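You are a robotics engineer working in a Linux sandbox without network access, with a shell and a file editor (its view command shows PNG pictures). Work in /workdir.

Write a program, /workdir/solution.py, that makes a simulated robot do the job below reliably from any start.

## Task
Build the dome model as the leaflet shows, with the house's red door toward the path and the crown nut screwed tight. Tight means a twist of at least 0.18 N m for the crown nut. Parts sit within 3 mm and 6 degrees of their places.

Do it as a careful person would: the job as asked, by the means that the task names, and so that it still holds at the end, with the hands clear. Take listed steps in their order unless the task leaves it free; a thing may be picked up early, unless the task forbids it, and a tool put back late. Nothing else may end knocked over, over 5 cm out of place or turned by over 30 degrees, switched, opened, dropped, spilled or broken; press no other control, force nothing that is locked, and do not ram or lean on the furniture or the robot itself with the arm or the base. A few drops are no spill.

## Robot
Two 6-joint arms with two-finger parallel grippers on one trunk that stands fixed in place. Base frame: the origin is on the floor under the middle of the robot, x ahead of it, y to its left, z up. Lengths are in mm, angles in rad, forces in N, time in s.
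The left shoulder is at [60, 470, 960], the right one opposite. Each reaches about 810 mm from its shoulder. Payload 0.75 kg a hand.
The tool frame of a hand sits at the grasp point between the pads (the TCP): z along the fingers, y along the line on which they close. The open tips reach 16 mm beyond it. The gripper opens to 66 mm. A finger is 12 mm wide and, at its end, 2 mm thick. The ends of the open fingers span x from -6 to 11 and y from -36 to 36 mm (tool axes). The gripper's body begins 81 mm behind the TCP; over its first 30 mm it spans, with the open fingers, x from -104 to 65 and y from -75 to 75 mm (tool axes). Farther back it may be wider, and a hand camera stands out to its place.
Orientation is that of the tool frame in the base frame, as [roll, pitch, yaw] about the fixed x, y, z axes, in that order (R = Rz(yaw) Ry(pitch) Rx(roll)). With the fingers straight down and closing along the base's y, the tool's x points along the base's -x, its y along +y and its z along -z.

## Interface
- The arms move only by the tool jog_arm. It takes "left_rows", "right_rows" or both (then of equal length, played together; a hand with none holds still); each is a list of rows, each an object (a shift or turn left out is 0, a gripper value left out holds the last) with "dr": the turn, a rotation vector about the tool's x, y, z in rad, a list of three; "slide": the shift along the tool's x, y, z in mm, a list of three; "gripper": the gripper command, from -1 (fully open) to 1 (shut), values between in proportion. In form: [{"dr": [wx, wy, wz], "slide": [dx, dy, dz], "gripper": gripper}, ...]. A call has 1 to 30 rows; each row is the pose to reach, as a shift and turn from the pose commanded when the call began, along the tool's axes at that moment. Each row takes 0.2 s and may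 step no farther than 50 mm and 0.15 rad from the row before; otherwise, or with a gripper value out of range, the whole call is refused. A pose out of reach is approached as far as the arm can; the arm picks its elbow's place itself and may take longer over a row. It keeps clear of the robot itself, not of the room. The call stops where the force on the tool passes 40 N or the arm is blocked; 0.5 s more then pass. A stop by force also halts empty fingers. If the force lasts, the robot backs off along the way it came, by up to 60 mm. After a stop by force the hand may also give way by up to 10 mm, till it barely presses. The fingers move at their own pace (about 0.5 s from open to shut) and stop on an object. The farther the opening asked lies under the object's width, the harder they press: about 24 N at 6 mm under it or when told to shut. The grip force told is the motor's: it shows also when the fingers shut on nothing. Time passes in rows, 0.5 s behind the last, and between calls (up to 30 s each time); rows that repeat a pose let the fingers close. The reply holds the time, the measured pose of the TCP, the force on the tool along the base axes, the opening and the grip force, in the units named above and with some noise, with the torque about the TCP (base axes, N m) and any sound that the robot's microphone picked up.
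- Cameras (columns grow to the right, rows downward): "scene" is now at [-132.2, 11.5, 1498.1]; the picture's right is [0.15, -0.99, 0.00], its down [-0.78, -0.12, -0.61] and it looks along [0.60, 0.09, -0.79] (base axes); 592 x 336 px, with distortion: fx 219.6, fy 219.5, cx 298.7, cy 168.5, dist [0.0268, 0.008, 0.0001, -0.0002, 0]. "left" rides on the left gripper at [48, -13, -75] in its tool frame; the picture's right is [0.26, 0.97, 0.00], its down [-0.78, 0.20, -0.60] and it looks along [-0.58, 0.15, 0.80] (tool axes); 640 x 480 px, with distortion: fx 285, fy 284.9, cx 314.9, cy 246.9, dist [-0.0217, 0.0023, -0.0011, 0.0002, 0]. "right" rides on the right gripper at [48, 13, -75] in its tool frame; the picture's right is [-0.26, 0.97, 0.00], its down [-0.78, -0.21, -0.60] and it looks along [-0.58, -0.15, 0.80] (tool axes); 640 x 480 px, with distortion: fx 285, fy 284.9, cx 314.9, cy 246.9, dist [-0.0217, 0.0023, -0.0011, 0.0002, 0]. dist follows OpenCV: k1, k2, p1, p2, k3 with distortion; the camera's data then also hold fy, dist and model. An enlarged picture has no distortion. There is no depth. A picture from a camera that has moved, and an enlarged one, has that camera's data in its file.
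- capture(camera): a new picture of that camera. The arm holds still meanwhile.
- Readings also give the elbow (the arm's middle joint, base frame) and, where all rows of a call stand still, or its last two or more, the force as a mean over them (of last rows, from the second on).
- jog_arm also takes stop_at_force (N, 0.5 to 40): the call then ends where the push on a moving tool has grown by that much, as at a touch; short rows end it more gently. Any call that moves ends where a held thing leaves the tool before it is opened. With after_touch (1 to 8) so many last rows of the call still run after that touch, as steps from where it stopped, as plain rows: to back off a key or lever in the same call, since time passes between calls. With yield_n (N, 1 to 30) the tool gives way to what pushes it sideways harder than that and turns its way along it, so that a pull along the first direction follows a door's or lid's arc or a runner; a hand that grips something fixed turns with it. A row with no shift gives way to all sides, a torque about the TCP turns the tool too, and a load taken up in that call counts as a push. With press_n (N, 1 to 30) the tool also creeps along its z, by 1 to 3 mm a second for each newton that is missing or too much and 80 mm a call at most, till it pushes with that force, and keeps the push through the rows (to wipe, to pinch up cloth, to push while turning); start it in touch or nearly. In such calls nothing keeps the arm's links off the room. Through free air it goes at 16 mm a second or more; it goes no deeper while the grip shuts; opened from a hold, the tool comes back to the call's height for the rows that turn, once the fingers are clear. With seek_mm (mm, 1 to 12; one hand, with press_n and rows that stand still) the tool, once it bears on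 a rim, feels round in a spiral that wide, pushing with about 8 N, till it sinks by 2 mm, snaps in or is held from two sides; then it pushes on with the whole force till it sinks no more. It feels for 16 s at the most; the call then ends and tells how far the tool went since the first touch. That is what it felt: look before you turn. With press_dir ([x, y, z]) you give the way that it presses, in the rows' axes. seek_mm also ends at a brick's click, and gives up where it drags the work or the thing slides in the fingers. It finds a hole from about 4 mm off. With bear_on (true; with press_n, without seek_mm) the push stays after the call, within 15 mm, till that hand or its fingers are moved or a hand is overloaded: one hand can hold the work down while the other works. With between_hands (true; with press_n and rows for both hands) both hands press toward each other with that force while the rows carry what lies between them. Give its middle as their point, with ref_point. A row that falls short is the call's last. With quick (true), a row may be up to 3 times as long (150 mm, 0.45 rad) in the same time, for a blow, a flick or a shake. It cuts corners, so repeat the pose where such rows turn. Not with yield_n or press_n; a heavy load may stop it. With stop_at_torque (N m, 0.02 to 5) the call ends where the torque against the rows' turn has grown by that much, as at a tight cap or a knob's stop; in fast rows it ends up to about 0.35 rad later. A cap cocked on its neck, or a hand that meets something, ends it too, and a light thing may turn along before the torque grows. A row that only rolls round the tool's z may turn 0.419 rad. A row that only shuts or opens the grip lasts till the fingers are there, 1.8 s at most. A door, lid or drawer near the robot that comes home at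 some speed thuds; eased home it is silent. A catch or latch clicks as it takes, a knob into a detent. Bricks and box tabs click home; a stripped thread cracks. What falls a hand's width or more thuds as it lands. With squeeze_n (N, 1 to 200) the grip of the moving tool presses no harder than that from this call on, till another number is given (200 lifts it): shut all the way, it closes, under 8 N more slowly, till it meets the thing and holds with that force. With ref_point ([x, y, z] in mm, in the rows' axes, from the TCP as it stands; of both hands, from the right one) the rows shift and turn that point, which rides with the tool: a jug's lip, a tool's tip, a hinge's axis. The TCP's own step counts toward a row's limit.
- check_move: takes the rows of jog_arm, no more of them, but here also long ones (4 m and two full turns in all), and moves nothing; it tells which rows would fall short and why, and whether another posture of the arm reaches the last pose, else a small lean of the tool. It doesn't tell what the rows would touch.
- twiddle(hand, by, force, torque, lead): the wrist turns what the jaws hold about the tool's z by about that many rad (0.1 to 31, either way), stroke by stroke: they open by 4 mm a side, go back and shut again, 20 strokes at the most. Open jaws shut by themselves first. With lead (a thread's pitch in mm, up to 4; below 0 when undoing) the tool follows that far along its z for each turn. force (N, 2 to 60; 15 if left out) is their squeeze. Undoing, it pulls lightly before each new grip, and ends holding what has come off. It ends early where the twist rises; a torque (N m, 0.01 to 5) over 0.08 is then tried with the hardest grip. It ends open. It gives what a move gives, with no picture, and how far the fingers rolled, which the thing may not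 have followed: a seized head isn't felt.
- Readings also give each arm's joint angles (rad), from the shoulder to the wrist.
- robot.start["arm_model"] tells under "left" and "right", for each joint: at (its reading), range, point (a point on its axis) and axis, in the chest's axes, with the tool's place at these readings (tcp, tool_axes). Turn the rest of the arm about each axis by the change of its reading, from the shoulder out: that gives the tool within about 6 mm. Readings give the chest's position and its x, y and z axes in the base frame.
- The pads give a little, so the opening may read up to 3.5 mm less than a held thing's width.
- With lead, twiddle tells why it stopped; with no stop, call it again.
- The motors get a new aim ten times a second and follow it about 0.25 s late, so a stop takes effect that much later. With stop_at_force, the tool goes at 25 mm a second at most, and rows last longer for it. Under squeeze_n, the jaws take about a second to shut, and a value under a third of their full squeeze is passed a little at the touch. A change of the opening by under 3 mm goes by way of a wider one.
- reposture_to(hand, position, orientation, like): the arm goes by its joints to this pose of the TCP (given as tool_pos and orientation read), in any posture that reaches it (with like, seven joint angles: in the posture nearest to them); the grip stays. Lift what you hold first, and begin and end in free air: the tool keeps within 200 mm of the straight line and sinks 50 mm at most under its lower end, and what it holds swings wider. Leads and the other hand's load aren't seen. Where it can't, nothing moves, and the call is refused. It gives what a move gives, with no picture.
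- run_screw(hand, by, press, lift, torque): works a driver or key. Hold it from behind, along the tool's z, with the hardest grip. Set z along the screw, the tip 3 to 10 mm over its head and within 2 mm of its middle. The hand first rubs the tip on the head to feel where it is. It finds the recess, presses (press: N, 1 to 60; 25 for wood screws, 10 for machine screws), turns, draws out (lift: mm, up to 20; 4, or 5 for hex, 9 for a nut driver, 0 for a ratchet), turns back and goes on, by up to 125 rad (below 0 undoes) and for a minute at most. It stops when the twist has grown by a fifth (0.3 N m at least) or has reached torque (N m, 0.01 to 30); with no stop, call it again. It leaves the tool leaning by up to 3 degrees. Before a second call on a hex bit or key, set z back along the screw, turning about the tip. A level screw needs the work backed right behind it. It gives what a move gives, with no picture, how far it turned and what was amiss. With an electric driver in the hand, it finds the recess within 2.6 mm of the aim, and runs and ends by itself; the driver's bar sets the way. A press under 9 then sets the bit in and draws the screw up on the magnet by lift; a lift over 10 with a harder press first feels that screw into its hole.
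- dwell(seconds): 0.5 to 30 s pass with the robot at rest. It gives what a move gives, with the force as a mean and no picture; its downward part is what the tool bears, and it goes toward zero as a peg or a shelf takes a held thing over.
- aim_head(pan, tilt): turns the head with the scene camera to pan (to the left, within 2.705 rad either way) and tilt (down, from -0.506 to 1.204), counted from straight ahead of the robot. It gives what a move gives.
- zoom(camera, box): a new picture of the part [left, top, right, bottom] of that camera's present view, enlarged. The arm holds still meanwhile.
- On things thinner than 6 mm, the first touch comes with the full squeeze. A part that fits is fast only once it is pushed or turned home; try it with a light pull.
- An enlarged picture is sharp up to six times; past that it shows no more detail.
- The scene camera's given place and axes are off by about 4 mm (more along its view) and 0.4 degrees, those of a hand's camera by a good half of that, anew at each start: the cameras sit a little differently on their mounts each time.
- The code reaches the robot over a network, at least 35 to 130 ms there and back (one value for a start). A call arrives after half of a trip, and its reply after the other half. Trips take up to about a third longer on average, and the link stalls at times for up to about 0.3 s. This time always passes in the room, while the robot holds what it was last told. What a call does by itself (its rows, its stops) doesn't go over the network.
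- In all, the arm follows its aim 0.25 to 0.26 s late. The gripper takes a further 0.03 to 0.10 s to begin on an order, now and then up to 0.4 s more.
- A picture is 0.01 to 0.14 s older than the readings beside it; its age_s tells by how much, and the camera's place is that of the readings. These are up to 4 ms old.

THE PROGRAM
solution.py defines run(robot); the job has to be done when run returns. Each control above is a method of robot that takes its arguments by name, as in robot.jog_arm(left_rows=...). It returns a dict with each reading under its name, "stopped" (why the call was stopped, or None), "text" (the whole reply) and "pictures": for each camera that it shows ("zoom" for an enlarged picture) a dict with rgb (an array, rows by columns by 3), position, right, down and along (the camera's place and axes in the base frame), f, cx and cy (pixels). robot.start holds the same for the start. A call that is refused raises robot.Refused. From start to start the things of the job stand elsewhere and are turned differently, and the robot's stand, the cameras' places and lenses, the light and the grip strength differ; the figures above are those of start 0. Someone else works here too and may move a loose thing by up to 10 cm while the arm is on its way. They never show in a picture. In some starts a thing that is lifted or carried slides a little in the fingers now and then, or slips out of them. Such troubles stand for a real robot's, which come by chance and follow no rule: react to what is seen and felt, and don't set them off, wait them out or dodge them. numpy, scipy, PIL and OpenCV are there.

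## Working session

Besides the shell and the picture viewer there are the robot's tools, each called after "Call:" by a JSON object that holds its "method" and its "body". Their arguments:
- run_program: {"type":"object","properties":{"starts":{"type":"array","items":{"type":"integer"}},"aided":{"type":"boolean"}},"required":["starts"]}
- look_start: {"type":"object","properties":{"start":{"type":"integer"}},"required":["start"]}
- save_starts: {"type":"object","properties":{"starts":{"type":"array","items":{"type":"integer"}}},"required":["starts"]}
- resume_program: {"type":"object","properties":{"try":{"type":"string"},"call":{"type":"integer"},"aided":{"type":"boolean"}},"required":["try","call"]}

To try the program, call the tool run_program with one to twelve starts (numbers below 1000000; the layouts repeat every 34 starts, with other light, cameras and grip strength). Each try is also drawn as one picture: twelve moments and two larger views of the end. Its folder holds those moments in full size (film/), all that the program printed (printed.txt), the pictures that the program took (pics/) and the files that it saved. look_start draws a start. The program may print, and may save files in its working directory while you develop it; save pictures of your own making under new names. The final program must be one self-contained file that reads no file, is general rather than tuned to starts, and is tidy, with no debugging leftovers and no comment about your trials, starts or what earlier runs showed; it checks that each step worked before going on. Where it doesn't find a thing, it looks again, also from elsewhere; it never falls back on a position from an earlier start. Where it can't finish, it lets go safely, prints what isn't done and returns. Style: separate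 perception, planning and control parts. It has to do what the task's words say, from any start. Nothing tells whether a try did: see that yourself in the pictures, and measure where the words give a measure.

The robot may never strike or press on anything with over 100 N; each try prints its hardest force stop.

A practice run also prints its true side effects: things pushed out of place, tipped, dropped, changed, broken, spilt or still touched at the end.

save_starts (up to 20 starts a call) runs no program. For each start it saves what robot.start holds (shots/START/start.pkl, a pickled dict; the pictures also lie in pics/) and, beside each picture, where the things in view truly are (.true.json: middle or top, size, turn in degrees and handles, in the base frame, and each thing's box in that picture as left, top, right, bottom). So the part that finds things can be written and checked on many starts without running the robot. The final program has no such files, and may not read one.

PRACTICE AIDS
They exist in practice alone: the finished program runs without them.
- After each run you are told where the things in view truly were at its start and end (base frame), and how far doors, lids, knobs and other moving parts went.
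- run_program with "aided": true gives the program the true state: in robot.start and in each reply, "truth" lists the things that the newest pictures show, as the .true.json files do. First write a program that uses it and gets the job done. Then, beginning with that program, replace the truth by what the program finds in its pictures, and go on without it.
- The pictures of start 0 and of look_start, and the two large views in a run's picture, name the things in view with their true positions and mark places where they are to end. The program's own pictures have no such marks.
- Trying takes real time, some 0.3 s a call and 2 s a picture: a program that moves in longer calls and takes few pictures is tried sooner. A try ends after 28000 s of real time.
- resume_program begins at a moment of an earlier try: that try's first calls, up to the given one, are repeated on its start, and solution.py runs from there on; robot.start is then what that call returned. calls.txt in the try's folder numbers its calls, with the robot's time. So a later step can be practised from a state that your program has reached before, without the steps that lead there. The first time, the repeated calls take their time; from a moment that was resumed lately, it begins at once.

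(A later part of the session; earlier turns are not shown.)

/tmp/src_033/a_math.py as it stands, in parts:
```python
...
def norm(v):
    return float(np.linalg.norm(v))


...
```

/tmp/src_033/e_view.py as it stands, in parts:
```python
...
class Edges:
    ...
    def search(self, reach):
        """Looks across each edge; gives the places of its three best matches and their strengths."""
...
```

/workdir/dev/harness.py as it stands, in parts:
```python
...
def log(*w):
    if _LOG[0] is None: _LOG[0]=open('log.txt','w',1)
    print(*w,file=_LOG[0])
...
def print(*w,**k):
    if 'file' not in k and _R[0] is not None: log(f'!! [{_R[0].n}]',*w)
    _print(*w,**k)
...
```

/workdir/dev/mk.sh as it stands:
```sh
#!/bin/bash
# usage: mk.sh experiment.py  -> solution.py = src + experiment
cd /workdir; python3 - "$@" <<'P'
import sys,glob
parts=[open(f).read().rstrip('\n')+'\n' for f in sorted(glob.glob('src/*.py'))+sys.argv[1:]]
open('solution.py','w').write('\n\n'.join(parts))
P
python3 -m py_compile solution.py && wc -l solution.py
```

```bash
cd /workdir; cat src/j_motion.py src/k_skills.py
```

```text
# =============================================================================
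# Control: moving a hand and taking pictures
# =============================================================================

class Setback(Exception):
    """A step did not work out."""


class Link:
    """The robot's calls; each reply brings the belief up to date."""

    def __init__(self, robot, belief, reply):
        self.robot, self.belief, self.reply = robot, belief, reply

    def call(self, name, **arguments):
        try:
            reply = getattr(self.robot, name)(**arguments)
        except self.robot.Refused as refusal:
            raise Setback(f"{name} was refused: {refusal}") from refusal
        if "left_width" in reply:
            self.reply = reply
            self.belief.take_readings(reply)
        return reply


def finger_command(width):
    return float(np.clip(1 - 2 * width / OPEN, -1, 1))


def eased(path, stride=48.0):
    """Rows along a path in joint space that start and end slowly."""
    path = np.array(path)
    along = np.concatenate([[0], np.cumsum(np.linalg.norm(np.diff(path, axis=0) * PathFinder.SCALE, axis=1) + 1e-6)])
    stops = [0.0]
    while stops[-1] < along[-1]:
        stops.append(stops[-1] + min(stride, stride / 4 + 0.55 * min(stops[-1], along[-1] - stops[-1] - stride / 4)))
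    return np.array([np.interp(stops[1:], along, column) for column in path.T]).T


def short_steps(start, aims):
    """Poses that lead through some aims in steps that one row may take."""
    steps = []
    for aim in aims:
        change = to_twist(inv(start) @ aim)
        count = int(max(norm(change[:3]) / 47, norm(change[3:]) / 0.125)) + 1
        steps += [between(start, aim, (k + 1) / count) for k in range(count)]
        start = aim
    return steps


class Hand:
    """Moves one arm. Its joints sag under their load and trail their command by some play, so the
    command leads the wanted pose by both, and by a trim that is learnt from the readings."""

    GIVE = np.array([0, 2.7, 2.4, 10, 10, 0]) * 1e-3
    PLAY = np.array([2.3, 4.0, 8.0, 3.5, 3.3, 2.5]) * 1e-3
    PLAY_PER_LOAD = np.array([0, 1.4, 0, 0, 0, 0]) * 1e-3
    STIFFNESS = np.array([43, 265, 227, 78, 37, 10.4])
    RUN_UP = np.array([5, 14, 14, 8, 8, 8]) * 1e-3
    FULL_SQUEEZE = 200

    def __init__(self, link, side):
        self.link, self.side, self.arm = link, side, link.belief.arms[side]
        self.aim, self.lost = tool_pose(side, self.arm.read), True
        self.trim, self.trend = np.zeros(6), np.zeros(6)
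        self.span, self.gripping, self.squeeze = OPEN, False, self.FULL_SQUEEZE

    @property
    def load(self):
        """The thing in the fingers, if any."""
        return next(iter(self.link.belief.held(self.arm)), None)

    @property
    def hold(self):
        return Hold(self.side, inv(self.load.local), self.span)

    def lead(self, read):
        load = arm_load(self.side, read)
        return (self.PLAY + self.PLAY_PER_LOAD * np.abs(load)) * self.trend - self.GIVE * load

    def regain_aim(self):
        """Sets the command afresh to where the tool is; it must be in free air."""
        self.trim, self.trend = np.zeros(6), np.zeros(6)
        aim = tool_pose(self.side, self.arm.read + self.lead(self.arm.read))
        self.link.call("reposture_to", hand=self.side, position=aim[:3, 3].tolist(),
                       orientation=Rotation.from_matrix(aim[:3, :3]).as_euler("xyz").tolist())
        self.aim, self.lost = aim, False

    def send(self, aims, gripper=None, squeeze=FULL_SQUEEZE):
        """Takes the command through some poses, in as few calls as it can.

        A stop for a thing having left the tool counts only where the fingers have shut on nothing.
        """
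        aims, options, partings = list(aims), {}, 0
        if gripper is not None:
            self.gripping = gripper == 1
        if gripper == 1 and squeeze != self.squeeze:
            self.squeeze = options["squeeze_n"] = squeeze
        while aims:
            aims = short_steps(self.aim, aims)
            twists = [to_twist(inv(self.aim) @ aim) for aim in aims[:30]]
            twists = itertools.takewhile(lambda twist: norm(twist[3:]) < 1.9, twists)
            rows = [{"slide": twist[:3].tolist(), "dr": twist[3:].tolist()} for twist in twists]
            if gripper is not None:
                rows[0]["gripper"] = gripper
            reply = self.link.call("jog_arm", **{self.side + "_rows": rows}, **options)
            trouble = "out of reach" if "out of reach" in reply else reply["stopped"]
            parting = re.search(r"row (\d+).*left the tool", trouble or "")
            if not trouble:
                self.aim, aims = aims[len(rows) - 1], aims[len(rows):]
            elif parting and partings < 3 and (not self.gripping or self.arm.width > 2):
                partings += 1
                self.aim, aims = tool_pose(self.side, self.arm.read), aims[min(int(parting[1]), len(aims) - 1):]
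            else:
                self.aim, self.lost = tool_pose(self.side, self.arm.read), True
                raise Setback(f"the {self.side} arm stopped: {trouble}")

    def play(self, joints, learn=True, torques=None, wait=False, **options):
        """Moves the joints through a list of true angles, one row for each, with more torques on them if given.

        With wait, the fingers move first.
        """
        reads = [self.arm.reading_for(q) for q in joints]
        pushes = np.zeros((len(reads), 6)) if torques is None else torques / self.STIFFNESS
        aims, last = [self.aim] * wait, self.arm.read
        for read, push in zip(reads, pushes):
            moving = np.abs(read - last) > 1.5e-3
            self.trend = np.where(moving, np.sign(read - last), self.trend)
            last = np.where(moving, read, last)
            aims.append(tool_pose(self.side, read + self.lead(read) + self.trim + push))
        self.send(aims, **options)
        if learn:
            self.trim = np.clip(self.trim + 0.55 * (reads[-1] - self.arm.read), -0.04, 0.04)

    def follow(self, tools, **options):
        """Moves the tool through a list of true poses."""
        joints = solve_joints(self.side, np.array(tools))
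        if joint_room(joints).min() < -0.12:
            raise Setback(f"the {self.side} arm does not reach there")
        self.play(joints, **options)

    def glide(self, T, stride=12.0, **options):
        """Moves the tool in a straight line to a true pose, slowing down at the end."""
        start = self.arm.pose
        change = to_twist(inv(start) @ T)
        length, left = max(norm(change[:3]), 200 * norm(change[3:])), [0.0]
        while left[-1] + min(stride, 3 + left[-1]) < length - 2:
            left.append(left[-1] + min(stride, 3 + left[-1]))
        self.follow([between(start, T, 1 - distance / (length + 1e-6)) for distance in left[::-1]], **options)

    def run_up(self, start, T):
        """Goes back to a start and comes from there, so that each joint ends on a known side of its play."""
        first, last = solve_joints(self.side, np.array([start, T]))
        way = np.where(np.abs(last - first) > 2e-3, np.sign(last - first), np.where(self.trend < 0, -1, 1))
        first = last - way * np.maximum(np.abs(last - first), self.RUN_UP)
        self.play([first + (last - first) * share for share in (0.5, 0, 0, 0.35, 0.65, 0.85, 1)])

    def carry_on(self, tools):
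        """Moves the command as a list of poses moves from its first, so that no joint crosses its play unasked."""
        joints = solve_joints(self.side, np.array(tools))
        commands = solve_joints(self.side, self.aim) + joints[1:] - joints[0]
        self.send([tool_pose(self.side, q) for q in commands])

    def rock(self, T, point, down, sideways, turns=2):
        """With the tool at T, presses a point of what it holds down and round about, by so many newtons."""
        q = solve_joints(self.side, T)
        forces = [sideways * heading(a) - down * UP for a in np.arange(8 * turns) * np.pi / 4]
        forces = np.array([-0.5 * down * UP] + forces + [-down * UP, -0.3 * down * UP])
        self.play([q] * len(forces), learn=False, torques=forces @ levers(self.side, q, point).T)

    def set_fingers(self, width, **options):
        self.send([self.aim], gripper=finger_command(width), **options)
        return self.arm.width


class Eyes:
    """Takes enlarged pictures and fits the belief to them."""

    def __init__(self, link, lenses):
        self.link, self.belief, self.lenses = link, link.belief, lenses

    def aim_head(self, pan, tilt):
        self.link.call("aim_head", pan=pan, tilt=tilt)
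        self.lenses["scene"] = Picture(self.link.call("capture", camera="scene")["pictures"]["scene"]).balance()
        self.belief.mount_scene(self.lenses["scene"])

    def take(self, name, point=None, radius=None):
        """A picture of a ball round a point, as far as the camera sees it; the whole view if none is given."""
        lens = self.lenses[name]
        half, middle = lens.size / 2, lens.size / 2
        if point is not None:
            seen = apply(inv(self.belief.cameras[name].pose), point)
            if seen[2] > NEAR:
                half = half * np.clip(lens.f * radius * norm(seen) / seen[2] ** 2 / half[1], 1 / 6, 1)
                middle = np.clip(lens.project(seen), half, lens.size - half)
        box = np.concatenate([middle - half, middle + half]).round().astype(int).tolist()
        picture = Picture(self.link.call("zoom", camera=name, box=box)["pictures"]["zoom"])
        picture.gain = lens.gain
        return picture

    def look(self, name, things, point=None, radius=None):
        """Fits some things to a new picture. The table round the base tells a hand camera's colour cast."""
        fit = Fit(self.belief, name, self.take(name, point, radius)).run(things)
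        if name in SIDES and fit.saw(self.belief.base, 100):
            self.lenses[name].balance(fit.surroundings(self.belief.base))
        return fit
# =============================================================================
# Control: getting about, picking up and handing over
# =============================================================================

class Skills:
    """What the two hands can do."""

    def __init__(self, link, eyes):
        self.link, self.eyes, self.belief = link, eyes, link.belief
        self.hands = {side: Hand(link, side) for side in SIDES}
        self.upset = set()

    # -- getting about ---------------------------------------------------------

    def space(self, side):
        return Space(self.belief, side, [self.belief.arms[OTHER[side]].joints])

    def try_move(self, hand, goal, width=None):
        """Takes an arm through free air to some joint angles, if there is a way; its fingers may move meanwhile."""
        if hand.lost:
            hand.regain_aim()
        load = hand.load
        cloud = None if load is None else apply(load.local, thinned(load.shape.cloud, 9.0))
        path = PathFinder(self.space(hand.side), hand.arm.joints, goal, max(width or 0, hand.arm.width), cloud).find()
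        if path is not None:
            hand.play(eased(path), gripper=None if width is None else finger_command(width))
            self.check_hold(hand)
        return path is not None

    def move(self, hand, goal, width=None):
        """Likewise; the other arm gives way if it has to."""
        other = self.hands[OTHER[hand.side]]
        if not self.try_move(hand, goal, width):
            if not (other.load is None and self.rest(other.side) and self.try_move(hand, goal, width)):
                raise Setback(f"there is no way for the {hand.side} arm")

    def rest(self, side):
        """Takes an arm to its rest posture; tells whether it had to move."""
        hand, goal = self.hands[side], rest_joints(side)
        if np.abs(hand.arm.joints - goal).max() < 0.1:
            return False
        if not self.try_move(hand, goal):
            raise Setback(f"there is no way to rest the {side} arm")
        return True

    def make_room(self, side, tools):
        """Rests the other arm if it is near any of these tool poses."""
        other = self.belief.arms[OTHER[side]]
        mine = np.concatenate([arm_cloud(side, solve_joints(side, T), OPEN) for T in tools])
        if cKDTree(mine).query(arm_cloud(other.side, other.joints, OPEN))[0].min() < 70:
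            self.rest(other.side)

    def watch(self, side, targets, preference, postures=None, skip=(), **choices):
        """Puts a free hand where its camera sees some points; tells whether it could.

        It keeps clear of the other arm in each of some postures, and looks past it in the first of them.
        """
        postures = [self.belief.arms[OTHER[side]].joints] if postures is None else postures
        space, sight = Space(self.belief, side, postures), Space(self.belief, side, postures[:1], skip)
        views = viewpoints(self.belief, space, sight, targets, preference, **choices)
        return any(self.try_move(self.hands[side], q, OPEN) for q in itertools.islice(views, 4))

    def withdraw(self, hand):
        """Takes a hand away from whatever it may be touching."""
        space, T, load = self.space(hand.side), hand.arm.pose, hand.load
        if load is not None:
            if min(space.load_gap(apply(load.pose, load.shape.cloud)), space.hand_gap(T, hand.arm.width)) < 12:
                hand.glide(lifted(T, LIFT), 7, learn=False)
        elif hand.gripping or space.hand_gap(T, hand.arm.width) < 12:
            hand.set_fingers(loosened(hand.arm.width))
            hand.glide(way_out(space, T, hand.arm.width), learn=False)

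    # -- holding ---------------------------------------------------------------

    def check_hold(self, hand):
        thing = hand.load
        if thing is not None and hand.arm.width < 2:
            self.belief.lose(thing)
            raise Setback(f"the {thing.shape.name} slipped out of the fingers")

    def slacken(self, thing, shift, turn):
        """Allows for a thing having moved in the fingers, most easily round the line between them."""
        sigmas = spread((shift, 0.5 * shift, shift), (0.5 * turn, turn, 0.5 * turn))
        self.belief.loosen(thing, sigmas, inv(thing.local) @ pose(PAD))

    def jolted(self):
        """Allows for the loose base having been pushed."""
        self.belief.loosen(self.belief.base, spread((1, 1, 0), (0, 0, 0.5)))

    def see_load(self, hand, shift, turn, more=()):
        """Measures how a thing lies in the fingers."""
        self.check_hold(hand)
        thing = hand.load
        for scale in (1, 4):
            self.slacken(thing, shift * scale, turn * scale)
            fit = self.eyes.look(hand.side, [thing, *more])
            if fit.saw(thing):
                return True
        return fit.showed(thing, 20) and find_in_fingers(self.belief, fit.picture, thing)

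    def close_on(self, hand, thing, hold):
        """From the doorstep of a grasp: looks, closes in and shuts the fingers."""
        def goal():
            return thing.pose @ hold.tool

        def on_the_mark():
            return np.all(np.abs(apply(inv(hand.arm.pose) @ goal(), PAD) - PAD) < (2.5, 1.5, 2.0))

        if not self.eyes.look(hand.side, self.belief.things).saw(thing, 14):
            self.belief.loosen(thing, spread(6, 4), pose(thing.shape.centre))
            if not self.eyes.look(hand.side, [thing]).saw(thing, 14):
                raise Setback(f"the {hand.side} hand does not see the {thing.shape.name} where it was")
        hand.glide(backed(goal(), 40), 20)
        hand.glide(backed(goal(), 22))
        self.belief.loosen(thing, spread(0.7, 0.7))
        if not self.eyes.look(hand.side, [thing], apply(goal(), PAD), 75).saw(thing):
            raise Setback(f"the {hand.side} hand lost sight of the {thing.shape.name}")
        self.upset.add(thing)
        hand.glide(goal())
        for _ in range(3):
            if not on_the_mark():
                hand.run_up(backed(goal(), 20), goal())
        width = hand.set_fingers(0)
        if not max(hold.width - 6, 2) < width < hold.width + 5:
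            raise Setback(f"the {hand.side} fingers did not close on the {thing.shape.name} as planned")
        self.belief.attach(thing, hand.arm)
        hand.span = hold.width

    def let_go(self, hand):
        """Opens the fingers and draws them back."""
        hand.set_fingers(loosened(hand.arm.width))
        hand.glide(backed(hand.arm.pose, BACK), learn=False)

    def pick_up(self, thing, hold):
        hand, T = self.hands[hold.side], thing.pose @ hold.tool
        self.make_room(hand.side, [T, doorstep(T), lifted(T, 80)])
        self.move(hand, solve_joints(hand.side, doorstep(T)), opening(hold.width))
        self.belief.loosen(thing, spread((2, 2, 0.2), (0.2, 0.2, 2)), inv(thing.pose) @ pose(thing.middle))
        self.close_on(hand, thing, hold)
        hand.glide(lifted(hand.arm.pose, LIFT), 7)
        self.see_load(hand, 1.5, 3)

    def hand_over(self, giver, hold, meeting):
        thing, taker = giver.load, self.hands[hold.side]
        self.make_room(giver.side, [meeting @ inv(thing.local)])
        self.move(giver, solve_joints(giver.side, meeting @ inv(thing.local)))
        self.see_load(giver, 0.5, 1)
        self.move(taker, solve_joints(taker.side, backed(thing.pose @ hold.tool, BACK)), opening(hold.width))
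        self.close_on(taker, thing, hold)
        self.let_go(giver)
        self.see_load(taker, 1.5, 3)

    def set_down(self, hand, T):
        """Stands the held thing on the table or the turf."""
        thing, base = hand.load, self.belief.base
        local = inv(base.pose) @ T

        def tool(height):
            return lifted(base.pose @ local, height) @ inv(thing.local)

        self.make_room(hand.side, [tool(0), tool(90)])
        self.move(hand, solve_joints(hand.side, tool(LIFT)))
        self.see_load(hand, 0.5, 1, [base])
        hand.glide(tool(14))
        hand.glide(tool(4))
        hand.glide(tool(-1.0), 3, learn=False)
        self.belief.attach(thing, self.belief.table)
        self.let_go(hand)
        self.belief.loosen(thing, spread(1.5, 2), pose(thing.shape.centre))
        self.eyes.look(hand.side, [thing, base])
```

```bash
cd /workdir; cat src/l_insert.py src/n_survey.py src/o_job.py
```

```text
# =============================================================================
# Control: setting a part into its place
# =============================================================================

class Insertion:
    """Sets the thing in a hand into its place, while the other hand's camera watches from another side."""

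    def __init__(self, skills, hand, place, goal):
        self.skills, self.belief, self.hand, self.place, self.thing = skills, skills.belief, hand, place, hand.load
        self.turn = pose(R=rot_z(yaw_of(inv(place.aim) @ goal)))
        self.watcher = "scene"

    def tool(self, height):
        """The tool's pose with the thing so high above its seat."""
        return lifted(self.place.aim @ self.turn, height) @ inv(self.thing.local)

    @property
    def offset(self):
        return inv(self.place.aim @ self.turn) @ self.thing.pose

    @property
    def height(self):
        return self.thing.pose[2, 3] - self.place.pose[2, 3]

    @property
    def inside(self):
        """The thing is past the rim."""
        return self.height <= self.place.entry - 3.2

    @property
    def caught(self):
        """One end of the thing has stayed behind, so that it leans."""
        return lean_of(self.offset) > 3.5 * DEG

    def post_watcher(self):
        hand, place, T = self.hand, self.place, self.tool(0)
        postures = solve_joints(hand.side, np.array([T, lifted(T, place.entry + 30), backed(T, BACK)]))
        targets = apply(place.aim, [(0, 0, place.entry + 3), (0, 0, place.entry + 14)])
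        own = unit((T @ self.belief.cameras[hand.side].local)[:3, 3] - targets[0])
        side = OTHER[hand.side]
        if self.skills.watch(side, targets, lambda ways: 1.5 * (ways @ own) ** 2, postures, [self.thing, place.parent]):
            self.watcher = side
        else:
            self.skills.rest(side)
        if self.skills.eyes.look(self.watcher, self.belief.things).missed(self.belief.base):
            raise Setback("the base is not where it was")

    def measure(self, shift, turn):
        """Measures the held thing against its place with two cameras."""
        thing, place, eyes = self.thing, self.place, self.skills.eyes
        self.skills.check_hold(self.hand)
        for scale in (1, 4):
            self.skills.slacken(thing, scale * shift, scale * turn)
            fits = [eyes.look(self.hand.side, [thing, *place.marks])]
            middle = (apply(place.pose, UP * place.entry) + thing.middle) / 2
            fits.append(eyes.look(self.watcher, [thing, *place.marks], middle, max(0.8 * thing.shape.radius, 42)))
            if any(fit.saw(thing) for fit in fits) and any(fit.saw(mark) for fit in fits for mark in place.marks):
                return
            self.skills.jolted()
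        raise Setback(f"the {thing.shape.name} and its place do not show as expected")

    def line_up(self):
        """Brings the thing to just above the rim."""
        low = self.place.entry + 3.5
        self.hand.glide(self.tool(low))
        for attempt in range(5):
            self.hand.run_up(self.tool(low + 20), self.tool(low))
            if self.place.stray(self.offset) < 0.9 + 0.1 * attempt and lean_of(self.offset) < 1.5 * DEG:
                break

    def lower(self, height, stride):
        count = int(abs(self.height - height) / stride) + 1
        self.hand.follow([self.tool(h) for h in np.linspace(self.height, height, count + 1)[1:]], learn=False)

    def rock(self, down, sideways):
        self.hand.rock(self.tool(self.height - 2), self.thing.pose[:3, 3], down, sideways)
        self.skills.jolted()

    def enter(self):
        """Lowers the thing past the rim; tells whether it went in."""
        self.hand.carry_on([self.tool(h) for h in np.linspace(self.height, max(self.place.entry - 6, -1), 5)])
        if not self.inside:
            self.rock(3.0, 1.8)
        return self.inside

    def seat(self):
        """Lowers the thing to its seat; tells whether it got there."""
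        for _ in range(2):
            self.lower(-2.0, 4)
            if self.height > 1.2:
                self.rock(4.0, 1.5)
            self.measure(0.7, 2)
            if self.caught or not 1.5 < self.height < self.place.entry - 2:
                break
        return self.height <= 1.5

    def release(self):
        """Lets go, and looks how the thing sits."""
        skills, place, thing = self.skills, self.place, self.thing
        drop = max(self.height, 0)
        self.belief.put(thing, place.parent, place.local @ self.turn, np.zeros(6))
        skills.let_go(self.hand)
        skills.jolted()
        for scale in (1, 3):
            self.belief.loosen(thing, scale * spread((0.6, 0.6, 1 + 0.6 * drop), 1.5))
            fits = [skills.eyes.look(name, [thing, *place.marks], thing.middle, thing.shape.radius + 35)
                    for name in (self.hand.side, self.watcher)]
            if any(fit.saw(thing) for fit in fits):
                return
        raise Setback(f"the {thing.shape.name} does not show in its place")

    def run(self):
        skills, hand, place = self.skills, self.hand, self.place
        skills.make_room(hand.side, [self.tool(0), self.tool(90)])
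        skills.move(hand, solve_joints(hand.side, self.tool(place.entry + 34)))
        skills.see_load(hand, 0.5, 1, [self.belief.base])
        self.post_watcher()
        for attempt in range(4):
            hand.glide(self.tool(place.entry + 20), learn=not attempt)
            self.measure(*((0.7, 2) if attempt else (0.3, 0.5)))
            self.line_up()
            deep = self.enter() and (self.seat() or (attempt > 0 and self.inside))
            if deep and (attempt > 1 or not self.caught):
                return self.release()
        raise Setback(f"the {self.thing.shape.name} does not go in")
# =============================================================================
# Control: taking stock
# =============================================================================

class Survey:
    """Finds the things: with the scene camera first, with the hands' cameras where that does not do."""

    HEAD_AIMS = ((0.0, 0.85), (0.6, 0.85), (-0.6, 0.85), (0.0, 0.5))
    DISTRICTS = ((-40, 330, 0), (-40, -330, 0))
    SCAN = ((0, 0), (-60, 280), (-60, -280), (-190, 0), (-60, 520), (-60, -520), (140, 150), (140, -150))

    def __init__(self, skills):
        self.skills, self.eyes, self.belief = skills, skills.eyes, skills.belief
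        self.haunts = {}

    def find_base(self):
        """Finds the base, and by its size the height of the table."""
        belief = self.belief
        for pan, tilt in self.HEAD_AIMS:
            self.eyes.aim_head(pan, tilt)
            middle = Search(belief, "scene", self.eyes.take("scene")).turf_middle()
            if middle is not None:
                ray = unit(belief.cameras["scene"].pose[:3, 3] - middle)
                belief.put(belief.table, None, pose(middle - TURF * UP), np.zeros(6))
                belief.loosen(belief.table, spread((0, 0, 30), 0), pose(R=turn_between(UP, ray)))
                belief.tie(belief.table, belief.cameras["scene"], (1, 1, 0, 0, 0, 1))
                if self.try_spot("scene", belief.base, middle):
                    return self.eyes.look("scene", [belief.base], middle, 1.1 * BASE_RADIUS)
        raise Setback("the base was not found")

    def calibrate(self):
        """Lets each hand look over the things from two sides, which tells the offsets of its joints."""
        belief, middle = self.belief, apply(self.belief.base.pose, [60 * UP])
        for side, sign in zip(SIDES, (1, -1)):
            sights = 0
            for way in ((-1, 0, 0), (0, sign, 0), (-0.7, 0.7 * sign, 0), (-0.7, -0.7 * sign, 0)):
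                if sights < 2 and self.skills.watch(side, middle, lambda ways: -3 * ways @ way, skip=belief.kit,
                                                    elevations=(46, 60), distances=(300,)):
                    if sights or find_bearings(belief, side, self.eyes.take(side)):
                        sights += self.eyes.look(side, belief.things).saw(belief.base)
            self.skills.rest(side)

    def rests(self, thing):
        """The ways in which a thing may rest; it stands upright unless it may have been upset."""
        return rest_poses(thing.shape)[:None if thing in self.skills.upset else 1]

    def try_spot(self, name, thing, spot):
        picture = self.eyes.take(name, spot, 1.2 * thing.shape.radius + 25)
        guesses = Search(self.belief, name, picture).guesses(thing, spot, self.rests(thing))
        return admit(self.belief, name, picture, thing, guesses)

    def try_haunts(self, name, thing):
        """Looks for a thing in the places that it came from and was going to."""
        for parent, local in self.haunts.get(thing, ()):
            T = parent.pose @ local
            picture = self.eyes.take(name, apply(T, thing.shape.centre), 1.2 * thing.shape.radius + 25)
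            if admit(self.belief, name, picture, thing, [(1.0, T)]):
                return True
        return False

    def search(self, name, point=None, radius=None):
        """Looks for all that is missing in one view."""
        picture = self.eyes.look(name, self.belief.things, point, radius).picture
        for thing in self.belief.missing:
            spots = Search(self.belief, name, picture).spots(thing.shape)
            any(self.try_spot(name, thing, spot) for spot in spots[:4])

    def approach(self, targets, preference, **choices):
        """Brings the nearer free hand to where its camera sees some points; gives its side, or None."""
        for side in sorted(SIDES, key=lambda side: norm(targets[0] - SHOULDER[side])):
            if self.skills.hands[side].load is None and self.skills.watch(side, targets, preference, **choices):
                return side
        return None

    def look_closely(self, thing, preference=lambda ways: np.zeros(len(ways)), **choices):
        targets = apply(thing.pose, thing.shape.cloud[::len(thing.shape.cloud) // 9])
        return self.approach(targets, preference, skip=[thing], **choices)

    def search_haunts(self):
        for thing in self.belief.missing:
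            self.try_haunts("scene", thing)

    def search_table(self):
        for point in apply(self.belief.table.pose, self.DISTRICTS):
            if self.belief.missing:
                self.search("scene", point, 260)

    def search_from_above(self, x, y):
        side = self.approach(apply(self.belief.table.pose, [(x, y, 30)]), lambda ways: ways[:, 0],
                             elevations=(55, 70), distances=(330,), skip=self.belief.kit)
        if side is not None:
            self.search(side)

    def verify(self, things):
        """Takes another look at new finds that are easily mistaken."""
        for thing in things:
            if thing.found and (thing in self.haunts or thing.shape is MAST):
                self.second_look(thing)
            if thing.found and thing.shape is HOUSE:
                self.find_door(thing)

    def find_missing(self):
        """Searches in one way after another; a find that a second look does not bear out stays missing."""
        scans = [functools.partial(self.search_from_above, x, y) for x, y in self.SCAN]
        for search in (self.search_haunts, self.search_table, *scans):
            sought = self.belief.missing
            if sought:
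                search()
                self.verify(sought)
        self.skills.upset.update(self.belief.missing)

    def second_look(self, thing):
        """Finds a thing anew with a hand's camera, which tells better how it lies and is turned."""
        side = self.look_closely(thing, elevations=(46, 60))
        if side is not None:
            self.eyes.look(side, [other for other in self.belief.things if other is not thing])
            T, middle = thing.pose, thing.middle
            self.belief.lose(thing)
            picture = self.eyes.take(side, middle, 1.2 * thing.shape.radius + 25)
            guesses = Search(self.belief, side, picture).guesses(thing, middle, self.rests(thing))
            admit(self.belief, side, picture, thing, guesses + [(max(score for score, _ in guesses), T)])

    def find_door(self, house):
        """Makes sure which long side of the house has the door."""
        side = door_side(self.eyes.look("scene", [house], house.middle, 55), house)
        for sign in (-1, 1):
            name = side == 0 and self.look_closely(house, lambda ways: -3 * sign * ways @ house.pose[:3, 1])
            if name:
                self.eyes.look(name, self.belief.things)
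                side = door_side(self.eyes.look(name, [house], house.middle, 55), house)
        if side < 0:
            self.belief.put(house, house.parent, house.local @ pose(R=rot_z(np.pi)), spread((2, 2, 1), (1, 1, 2)))

    def confirm(self, name, thing):
        """Looks closely at a thing where it is believed to be; it is lost if it should show there and does not."""
        for shift in (1, 5):
            self.belief.loosen(thing, spread((shift, shift, 0), (0, 0, shift)), inv(thing.pose) @ pose(thing.middle))
            fit = self.eyes.look(name, [thing], thing.middle, thing.shape.radius + 25)
            if fit.saw(thing, 14) or not fit.showed(thing, 14):
                return
        self.belief.lose(thing)

    def take_stock(self, doubtful=()):
        """Looks whether the loose things are where they were, and finds those that are not."""
        belief = self.belief
        fits = [self.eyes.look("scene", belief.things, point, 260) for point in apply(belief.table.pose, self.DISTRICTS)]
        for thing in belief.kit:
            loose = thing.parent is belief.table and not any(fit.saw(thing, 10) for fit in fits)
            if thing.known and (loose or thing in doubtful):
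                self.confirm("scene", thing)
        if belief.missing:
            for side in SIDES:
                self.skills.rest(side)
            self.find_missing()

    def inspect(self, parts):
        """Measures the parts on the base from two sides; one that should show and does not is lost."""
        belief, skills, names = self.belief, self.skills, []
        middle = apply(belief.base.pose, 80 * UP)
        for side, sign in zip(SIDES, (1, -1)):
            if parts and skills.hands[side].load is None and skills.watch(
                    side, middle[None], lambda ways: -2 * ways @ (-0.6, 0.8 * sign, 0), skip=belief.kit,
                    elevations=(20, 33), distances=(320,)):
                self.eyes.look(side, belief.things)
                names.append(side)
        for scale in (1, 3):
            for thing in parts:
                belief.loosen(thing, scale * spread(0.8, 1.2))
            fits = [self.eyes.look(name, [belief.base, *parts], middle, 150) for name in (names + ["scene"])[:2] if parts]
            parts = [thing for thing in parts if not any(fit.saw(thing, 10) for fit in fits)
                     and any(fit.showed(thing, 20) for fit in fits)]
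        for thing in parts:
            if all(fit.missed(thing, 20) for fit in fits if fit.showed(thing, 20)):
                belief.lose(thing)
# =============================================================================
# Control: the job
# =============================================================================

class Job:
    """Works through the leaflet; after a setback it takes stock and goes on from what it finds."""

    PATIENCE = 7

    def __init__(self, robot):
        reply = robot.dwell(seconds=1.5)
        lenses = {side: Picture(robot.capture(camera=side)["pictures"][side]).balance() for side in SIDES}
        self.belief = Belief(reply, lenses)
        for side, arm in self.belief.arms.items():
            Fit(self.belief, side, lenses[side]).run([Finger(arm, sign) for sign in (1, -1)])
        link = Link(robot, self.belief, reply)
        self.eyes = Eyes(link, lenses)
        self.skills = Skills(link, self.eyes)
        self.survey = Survey(self.skills)
        self.places, self.filled, self.tight = leaflet(self.belief), {}, False
        self.part, self.failed = None, {thing: [] for thing in self.belief.kit}

    def begin(self):
        """Takes the arms out of the way and finds the things."""
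        for side, hand in self.skills.hands.items():
            hand.regain_aim()
            hand.play(eased([hand.arm.joints, hand.arm.joints - 0.1 * np.eye(6)[1], rest_joints(side)]))
        self.survey.find_base()
        self.survey.search_table()
        self.survey.calibrate()
        self.survey.verify(self.belief.things)
        self.survey.find_missing()

    def holder(self, thing):
        return next((hand for hand in self.skills.hands.values() if hand.load is thing), None)

    def review(self):
        """Brings the list of filled places up to date with what has been seen."""
        for place in self.places:
            thing = self.filled.pop(place, None)
            covered = any(other.shape in COVERS.get(place.shape, ()) for other in self.filled)
            for other in self.belief.all_of(place.shape):
                limit = 0.75 if other is not thing else 1.5 if covered else 0.95
                if other.known and place.parent.known and not self.holder(other) and place.misfit(other) < limit:
                    self.filled[place] = other
                    if other.parent is not place.parent:
                        self.belief.attach(other, place.parent)

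    def next_place(self):
        """The first empty place; a part that is already in a hand goes first."""
        empty = [place for place in self.places if place not in self.filled]
        held = [hand.load.shape for hand in self.skills.hands.values() if hand.load is not None]
        return min(empty, key=lambda place: place.shape not in held, default=None)

    def choose_part(self, place):
        """The part for a place: one in a hand, in its way, or astray, before those that wait; from right to left."""
        spare = [thing for thing in self.belief.all_of(place.shape) if thing.known and thing not in self.filled.values()]
        if not spare or not place.parent.known:
            raise Setback(f"a part for the {place.name} was not found")
        return min(spare, key=lambda thing: (not self.holder(thing), norm(place.offset(thing)[:3, 3]) > 30,
                                             thing not in self.survey.haunts, thing.pose[1, 3]))

    def fill(self, place):
        """Takes a part to a place, from hand to hand if need be."""
        skills, thing = self.skills, self.choose_part(place)
        self.part = thing
        origin = self.survey.haunts.get(thing, [(thing.parent, thing.local)])[0]
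        self.survey.haunts[thing] = [origin, (place.parent, place.local)]
        for _ in range(7):
            hand, router = self.holder(thing), Router(self.belief, thing, place.aim, self.failed[thing])
            step = router.pick() if hand is None else router.onward(hand.hold)
            if step.kind is None and hand is not None:
                step = router.laying_down(hand.hold)
            if step.kind is None:
                raise Setback(f"there is no way to take the {thing.shape.name} to its place")
            self.failed[thing].append(step.hold or hand.hold)
            if step.kind == "pick":
                skills.pick_up(thing, step.hold)
            elif step.kind == "hand over":
                skills.hand_over(hand, step.hold, step.at)
            elif step.kind == "set down":
                skills.set_down(hand, step.at)
            else:
                Insertion(skills, hand, place, step.at).run()
                break
            self.failed[thing].pop()
        if thing.shape is HOUSE:
            self.survey.find_door(thing)
        self.review()
        if place not in self.filled:
            raise Setback(f"the {place.name} does not sit right")

    def recover(self):
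        """After a setback: gets the hands clear and takes stock."""
        skills, part = self.skills, self.part
        for hand in skills.hands.values():
            if hand.load is not None and hand.arm.width < 2:
                self.belief.lose(hand.load)
        hands = sorted(skills.hands.values(), key=lambda hand: hand.load is not None)
        for hand in hands:
            skills.withdraw(hand)
        for hand in hands:
            skills.rest(hand.side)
        self.belief.unsettle()
        waiting = part is not None and part.known and part.parent in (self.belief.table, self.belief.rack)
        self.survey.take_stock([part] * waiting)
        self.review()
        if not waiting:
            self.inspect()

    def inspect(self):
        """Measures all parts on the model anew."""
        for place, thing in self.filled.items():
            self.belief.put(thing, place.parent, place.seat(thing), spread(0, (0, 0, 3 * (thing.shape is MAST))))
        self.survey.inspect([thing for thing in self.belief.things if self.belief.base in thing.carriers])
        self.review()

    def work(self):
        """Does the next step; tells whether there was one."""
        place = self.next_place()
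        if place is not None and place.shape is NUT:
            self.inspect()
            place = self.next_place()
        if place is not None:
            self.tight = False
            if not self.holder(self.part):
                self.survey.take_stock()
            self.fill(place)
        elif not self.tight:
            self.part = self.filled[self.places[-1]]
            Screwing(self.skills, self.part).run()
            self.tight = True
            self.inspect()
        else:
            return False
        return True

    def run(self):
        """Goes on till the job is done, or till one place has had too many setbacks."""
        setbacks, begun, shaken = {}, False, False
        while True:
            try:
                if not begun:
                    self.begin()
                elif shaken:
                    self.recover()
                begun, shaken = True, False
                if not self.work():
                    return
            except Setback as setback:
                print("Setback:", setback)
                shaken, place = True, self.next_place()
                setbacks[place] = setbacks.get(place, 0) + 1
                if setbacks[place] > self.PATIENCE:
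                    return

    def free_hand(self, hand):
        """Puts down what a hand holds, and takes it clear."""
        self.skills.withdraw(hand)
        if hand.load is not None:
            step = Router(self.belief, hand.load, hand.load.pose).laying_down(hand.hold)
            if step.kind is None:
                raise Setback(f"there is no room for the {hand.load.shape.name}")
            self.skills.set_down(hand, step.at)
        self.skills.rest(hand.side)

    def finish(self):
        """Frees the hands and tells what is not done."""
        for hand in sorted(self.skills.hands.values(), key=lambda hand: hand.load is not None):
            for _ in range(3):
                try:
                    self.free_hand(hand)
                    break
                except Setback as setback:
                    print("Setback:", setback)
        undone = [place.name for place in self.places if place not in self.filled]
        undone += [] if self.tight else ["tightening the nut"]
        print("Not done: " + ", ".join(undone) if undone else "The model is built and the crown nut is tight.")


def run(robot):
    job = Job(robot)
    try:
        job.run()
    finally:
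        job.finish()
```

```bash
cd /workdir; cat runs/0{2,3}*/printed.txt 2>/dev/null | grep -i "setback" | sed 's/[0-9.]\+/N/g' | sort | uniq -c | sort -rn | head -30; ls runs | sed 's/.*start//' | sort -n | uniq | tr '\n' ' '; ls; cat src/h_places.py
```

```text
      8 Setback: the roof does not go in
      7 Setback: the fingers came off the nut
      7 Setback: a part for the crown nut was not found
      6 Setback: the right arm stopped: stopped in row N (right hand): the held thing left the tool; the commanded pose is now the measured one
      3 Setback: the right hand lost sight of the roof
      3 Setback: the right hand lost sight of the house
      3 Setback: the right hand does not see the rib where it was
      3 Setback: the house and its place do not show as expected
      2 Setback: the rib N does not sit right
      2 Setback: the nut does not show on the stud
      2 Setback: the house does not go in
      2 Setback: the fingers do not get round the nut
      1 Setback: the right hand lost sight of the nut
      1 Setback: the right hand lost sight of the hoop
      1 Setback: the right hand does not see the nut where it was
      1 Setback: the right fingers did not close on the nut as planned
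      1 Setback: the nut does not come tight on its seat
      1 Setback: the nut does not come tight
      1 Setback: the left hand lost sight of the roof
      1 Setback: the left hand does not see the rib where it was
      1 Setback: the hoop and its place do not show as expected
      1 <run_path>NSetback: the right arm stopped: stopped in row N (right hand): the held thing left the tool; the commanded pose is now the measured one
      1     raise Setback(f"the {selfNside} arm stopped: {reply['stopped'] or 'out of reach'}")
0 1 2 3 4 5 6 7 8 9 10 11 12 13 14 15 16 17 18 19 35 37 39 40 41 42 44 45 47 48 52 53 NOTES.md
__pycache__
dev
ex
pics
runs
shots
solution.py
src
start0
# =============================================================================
# Planning: the places of the leaflet
# =============================================================================

EDGE_RADIUS = {HOUSE: 17, ROOF: 14, MAST: 6}
COVERS = {HOUSE: (ROOF,), ROOF: (RIB,), TREE: (RIB,), MAST: (RIB,), RIB: (HOOP, NUT), HOOP: (NUT,)}


class Place:
    """Where a part goes: its pose in another thing, and how far above this it meets the rim."""

    def __init__(self, name, shape, parent, local, entry):
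        self.name, self.shape, self.parent, self.local, self.entry = name, shape, parent, local, entry

    @property
    def pose(self):
        return self.parent.pose @ self.local

    @property
    def aim(self):
        """The pose in which the part is brought in."""
        return self.pose

    @property
    def marks(self):
        """The things that tell where the place is."""
        return [self.parent, *self.parent.carriers]

    def seat(self, thing):
        """The nearest of the poses in which a thing sits here, in the parent's frame."""
        turn = yaw_of(inv(self.pose) @ thing.pose)
        return self.local @ pose(R=rot_z(turn - wrap(turn, 2 * np.pi / (thing.shape.symmetry or 3600))))

    def offset(self, thing):
        return inv(self.parent.pose @ self.seat(thing)) @ thing.pose

    def misfit(self, thing):
        """How far a thing is from this place, as a share of the 3 mm and 6 degrees that are allowed."""
        T, centre = self.offset(thing), thing.shape.centre
        return max(norm(apply(T, centre) - centre) / 3, norm(rotvec(T)) / (6 * DEG))

    def stray(self, offset):
        """How far to the side the part's leading edge is, at an offset from its aim."""
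        return norm(offset[:2, 3]) + EDGE_RADIUS.get(self.shape, 0) * abs(yaw_of(offset))


class RibPlace(Place):
    """A rib's foot goes into a socket of the base, its top into a slot of the mast."""

    MOUTH = rib_point(RIB_INNER, np.arccos(24 / RIB_INNER))

    def __init__(self, name, base, mast, turn):
        super().__init__(name, RIB, base, pose(RIB_RADIUS * heading(turn) + TURF * UP, rot_z(turn)), 14.0)
        self.mast = mast

    @property
    def aim(self):
        """Turned toward the slot as it stands, and leaning back so that the foot goes in first."""
        slots = [24 * heading(turn) + 133 * UP for turn in RIB_TURNS]
        slots = apply(inv(self.pose) @ self.mast.pose, slots)
        x, y, _ = slots[np.argmax(slots[:, 0])]
        return self.pose @ pose(R=rot_z(np.clip(y / x, -2.5 * DEG, 2.5 * DEG)) @ rot_y(1.5 * DEG))

    @property
    def marks(self):
        return [self.parent, self.mast]

    def stray(self, offset):
        return max(norm(offset[:2, 3]), 0.8 * abs(apply(offset, self.MOUTH)[1]))


class NutPlace(Place):
    """The nut is set on the start of the thread; it is in its place anywhere down the thread."""

    def __init__(self, name, mast):
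        super().__init__(name, NUT, mast, pose((0, 0, THREAD_START)), STUD_TOP - THREAD_START)

    def seat(self, thing):
        height = (inv(self.pose) @ thing.pose)[2, 3]
        return shifted(super().seat(thing), UP * np.clip(height, THREAD_END - THREAD_START, 0))


def leaflet(belief):
    """The places, in the order of the leaflet's steps; the far ribs come before the near ones."""
    base, (house,), (mast,) = belief.base, belief.all_of(HOUSE), belief.all_of(MAST)
    return [Place("house", HOUSE, base, pose((*FRAME_AT, TURF), rot_z(-np.pi / 2)), 5.5),
            Place("roof", ROOF, house, pose((0, 0, 25.2)), 6.8),
            Place("right tree", TREE, base, pose((*TREE_AT[1], TURF)), 12.5),
            Place("left tree", TREE, base, pose((*TREE_AT[0], TURF)), 12.5),
            Place("mast", MAST, base, pose((0, 0, TURF)), 24),
            *[RibPlace(f"rib {n}", base, mast, turn) for n, turn in enumerate(RIB_TURNS[[5, 0, 4, 1, 3, 2]], 1)],
            Place("hoop", HOOP, base, pose((0, 0, 103.7)), 12),
            NutPlace("crown nut", mast)]
```

```bash
cd /workdir; ls pics | head; ls ex
```

```text
t.png
ck.py
common.py
dither.py
e1.py
e2.py
e3.py
e4.py
e5.py
e5c.py
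mosaic.py
truenut.py
```

View /workdir/runs/036_start52/film.png

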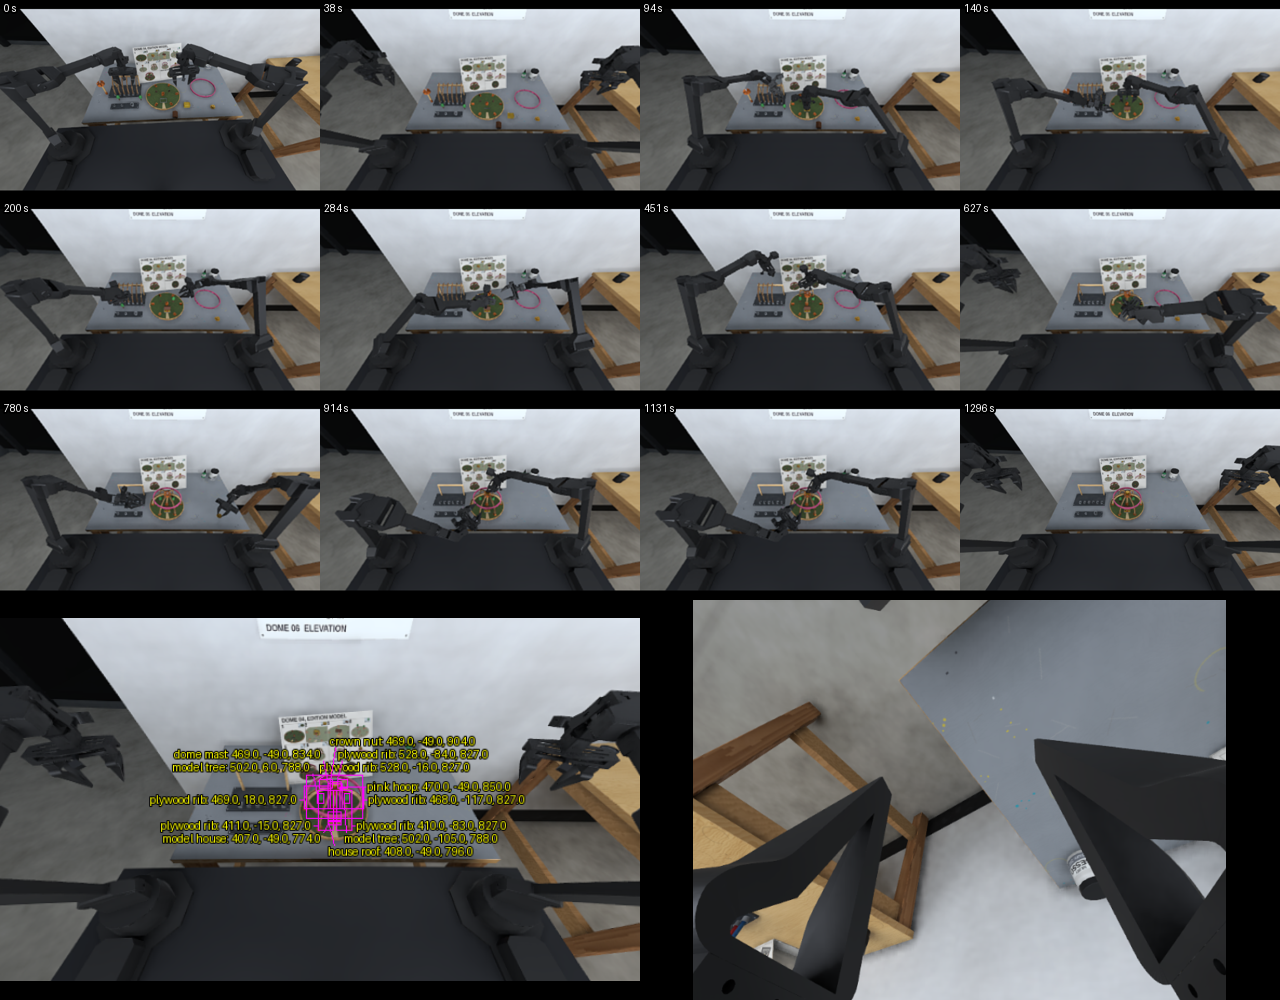

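```bash
cd /workdir; python3 - <<'P'
import glob,re,numpy as np
for d in sorted(glob.glob('runs/03[123]_start*')):
    prev=None; out=[]
    for l in open(d+'/log.txt'):
        if ' step ' in l: part=l.split()[2]
        if '] grip' in l: prev='grip'
        m=re.search(r'in hand (\w+) \[(.*?)\]',l)
        if m:
            v=np.array(m[2].split(),float)
            if prev!='grip' and (np.linalg.norm(v[:3])>1.5 or np.linalg.norm(v[3:])>3): out.append((part,np.round(v,1).tolist()))
            prev='see'
    print(d,out)
P
dev/mk.sh dev/harness.py; df -h /workdir | tail -1
```

```text
runs/031_start1 [('rib', [-0.0, 0.8, 1.6, 0.2, -1.0, 0.4])]
runs/031_start10 []
runs/031_start11 [('rib', [-1.4, -0.7, 0.2, 0.2, 0.9, 1.0]), ('rib', [-0.6, -0.2, 2.9, -0.2, 2.2, -0.6])]
runs/031_start12 []
runs/031_start13 [('tree', [-0.1, 0.2, 0.6, -1.0, 6.5, -1.0]), ('rib', [-1.3, 0.5, -1.4, 0.2, -1.6, -0.5])]
runs/031_start14 []
runs/031_start3 [('nut', [0.6, 0.0, 0.5, 0.6, -3.9, 0.4])]
runs/031_start5 [('rib', [-1.1, 0.1, -0.3, -1.7, 4.2, -1.8])]
runs/031_start6 []
runs/031_start7 [('rib', [-1.3, -0.5, 0.7, 0.0, -0.1, 0.2])]
runs/031_start8 [('hoop', [2.8, 0.6, 1.1, -1.0, -4.6, 7.9]), ('hoop', [-5.6, -0.0, -0.3, 1.2, -1.4, -11.9])]
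runs/031_start9 [('house', [-0.8, -0.1, 2.6, -0.4, 0.7, 0.1])]
runs/032_start0 []
runs/032_start15 []
runs/032_start16 []
runs/032_start17 [('roof', [0.4, 0.1, 1.9, 0.2, 1.2, -0.3])]
runs/032_start18 [('house', [1.3, 1.6, -3.8, 0.2, -0.3, 0.1]), ('rib', [1.6, 0.4, 0.3, 0.6, 0.9, -0.3])]
runs/032_start19 [('house', [-0.8, -0.6, 1.4, 0.0, -0.2, 0.0])]
runs/032_start2 []
runs/032_start4 [('house', [-0.8, -0.7, 1.6, 0.4, -0.2, 0.1])]
runs/032_start40 [('rib', [-1.8, 0.2, -1.0, 0.5, 0.1, -0.4]), ('rib', [0.4, -0.1, 0.6, 0.2, -3.8, -0.1])]
runs/032_start42 []
runs/032_start44 []
runs/032_start45 []
runs/033_start0 [('rib', [1.0, -0.6, 3.3, 0.3, 1.0, 0.2])]
runs/033_start15 []
runs/033_start17 []
runs/033_start18 []
runs/033_start35 [('rib', [-0.0, 0.4, 0.2, 1.6, 3.4, -0.3])]
runs/033_start37 []
runs/033_start39 [('rib', [-0.2, 0.4, -0.4, 0.2, 3.6, -0.6]), ('rib', [1.0, 0.0, 1.1, -0.1, 1.2, -0.6]), ('rib', [0.5, 0.1, 0.2, 0.3, -4.0, 0.3]), ('hoop', [0.5, 0.7, 2.4, -1.4, 1.6, 0.8])]
runs/033_start41 []
runs/033_start47 [('rib', [-3.0, 0.2, -4.2, 1.1, -1.6, -0.4])]
runs/033_start48 []
runs/033_start52 [('rib', [-0.5, -1.4, 3.7, -0.7, -0.2, 0.4])]
runs/033_start53 []
3317 solution.py
/dev/vda        252G  8.1G   74G  10% /
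```

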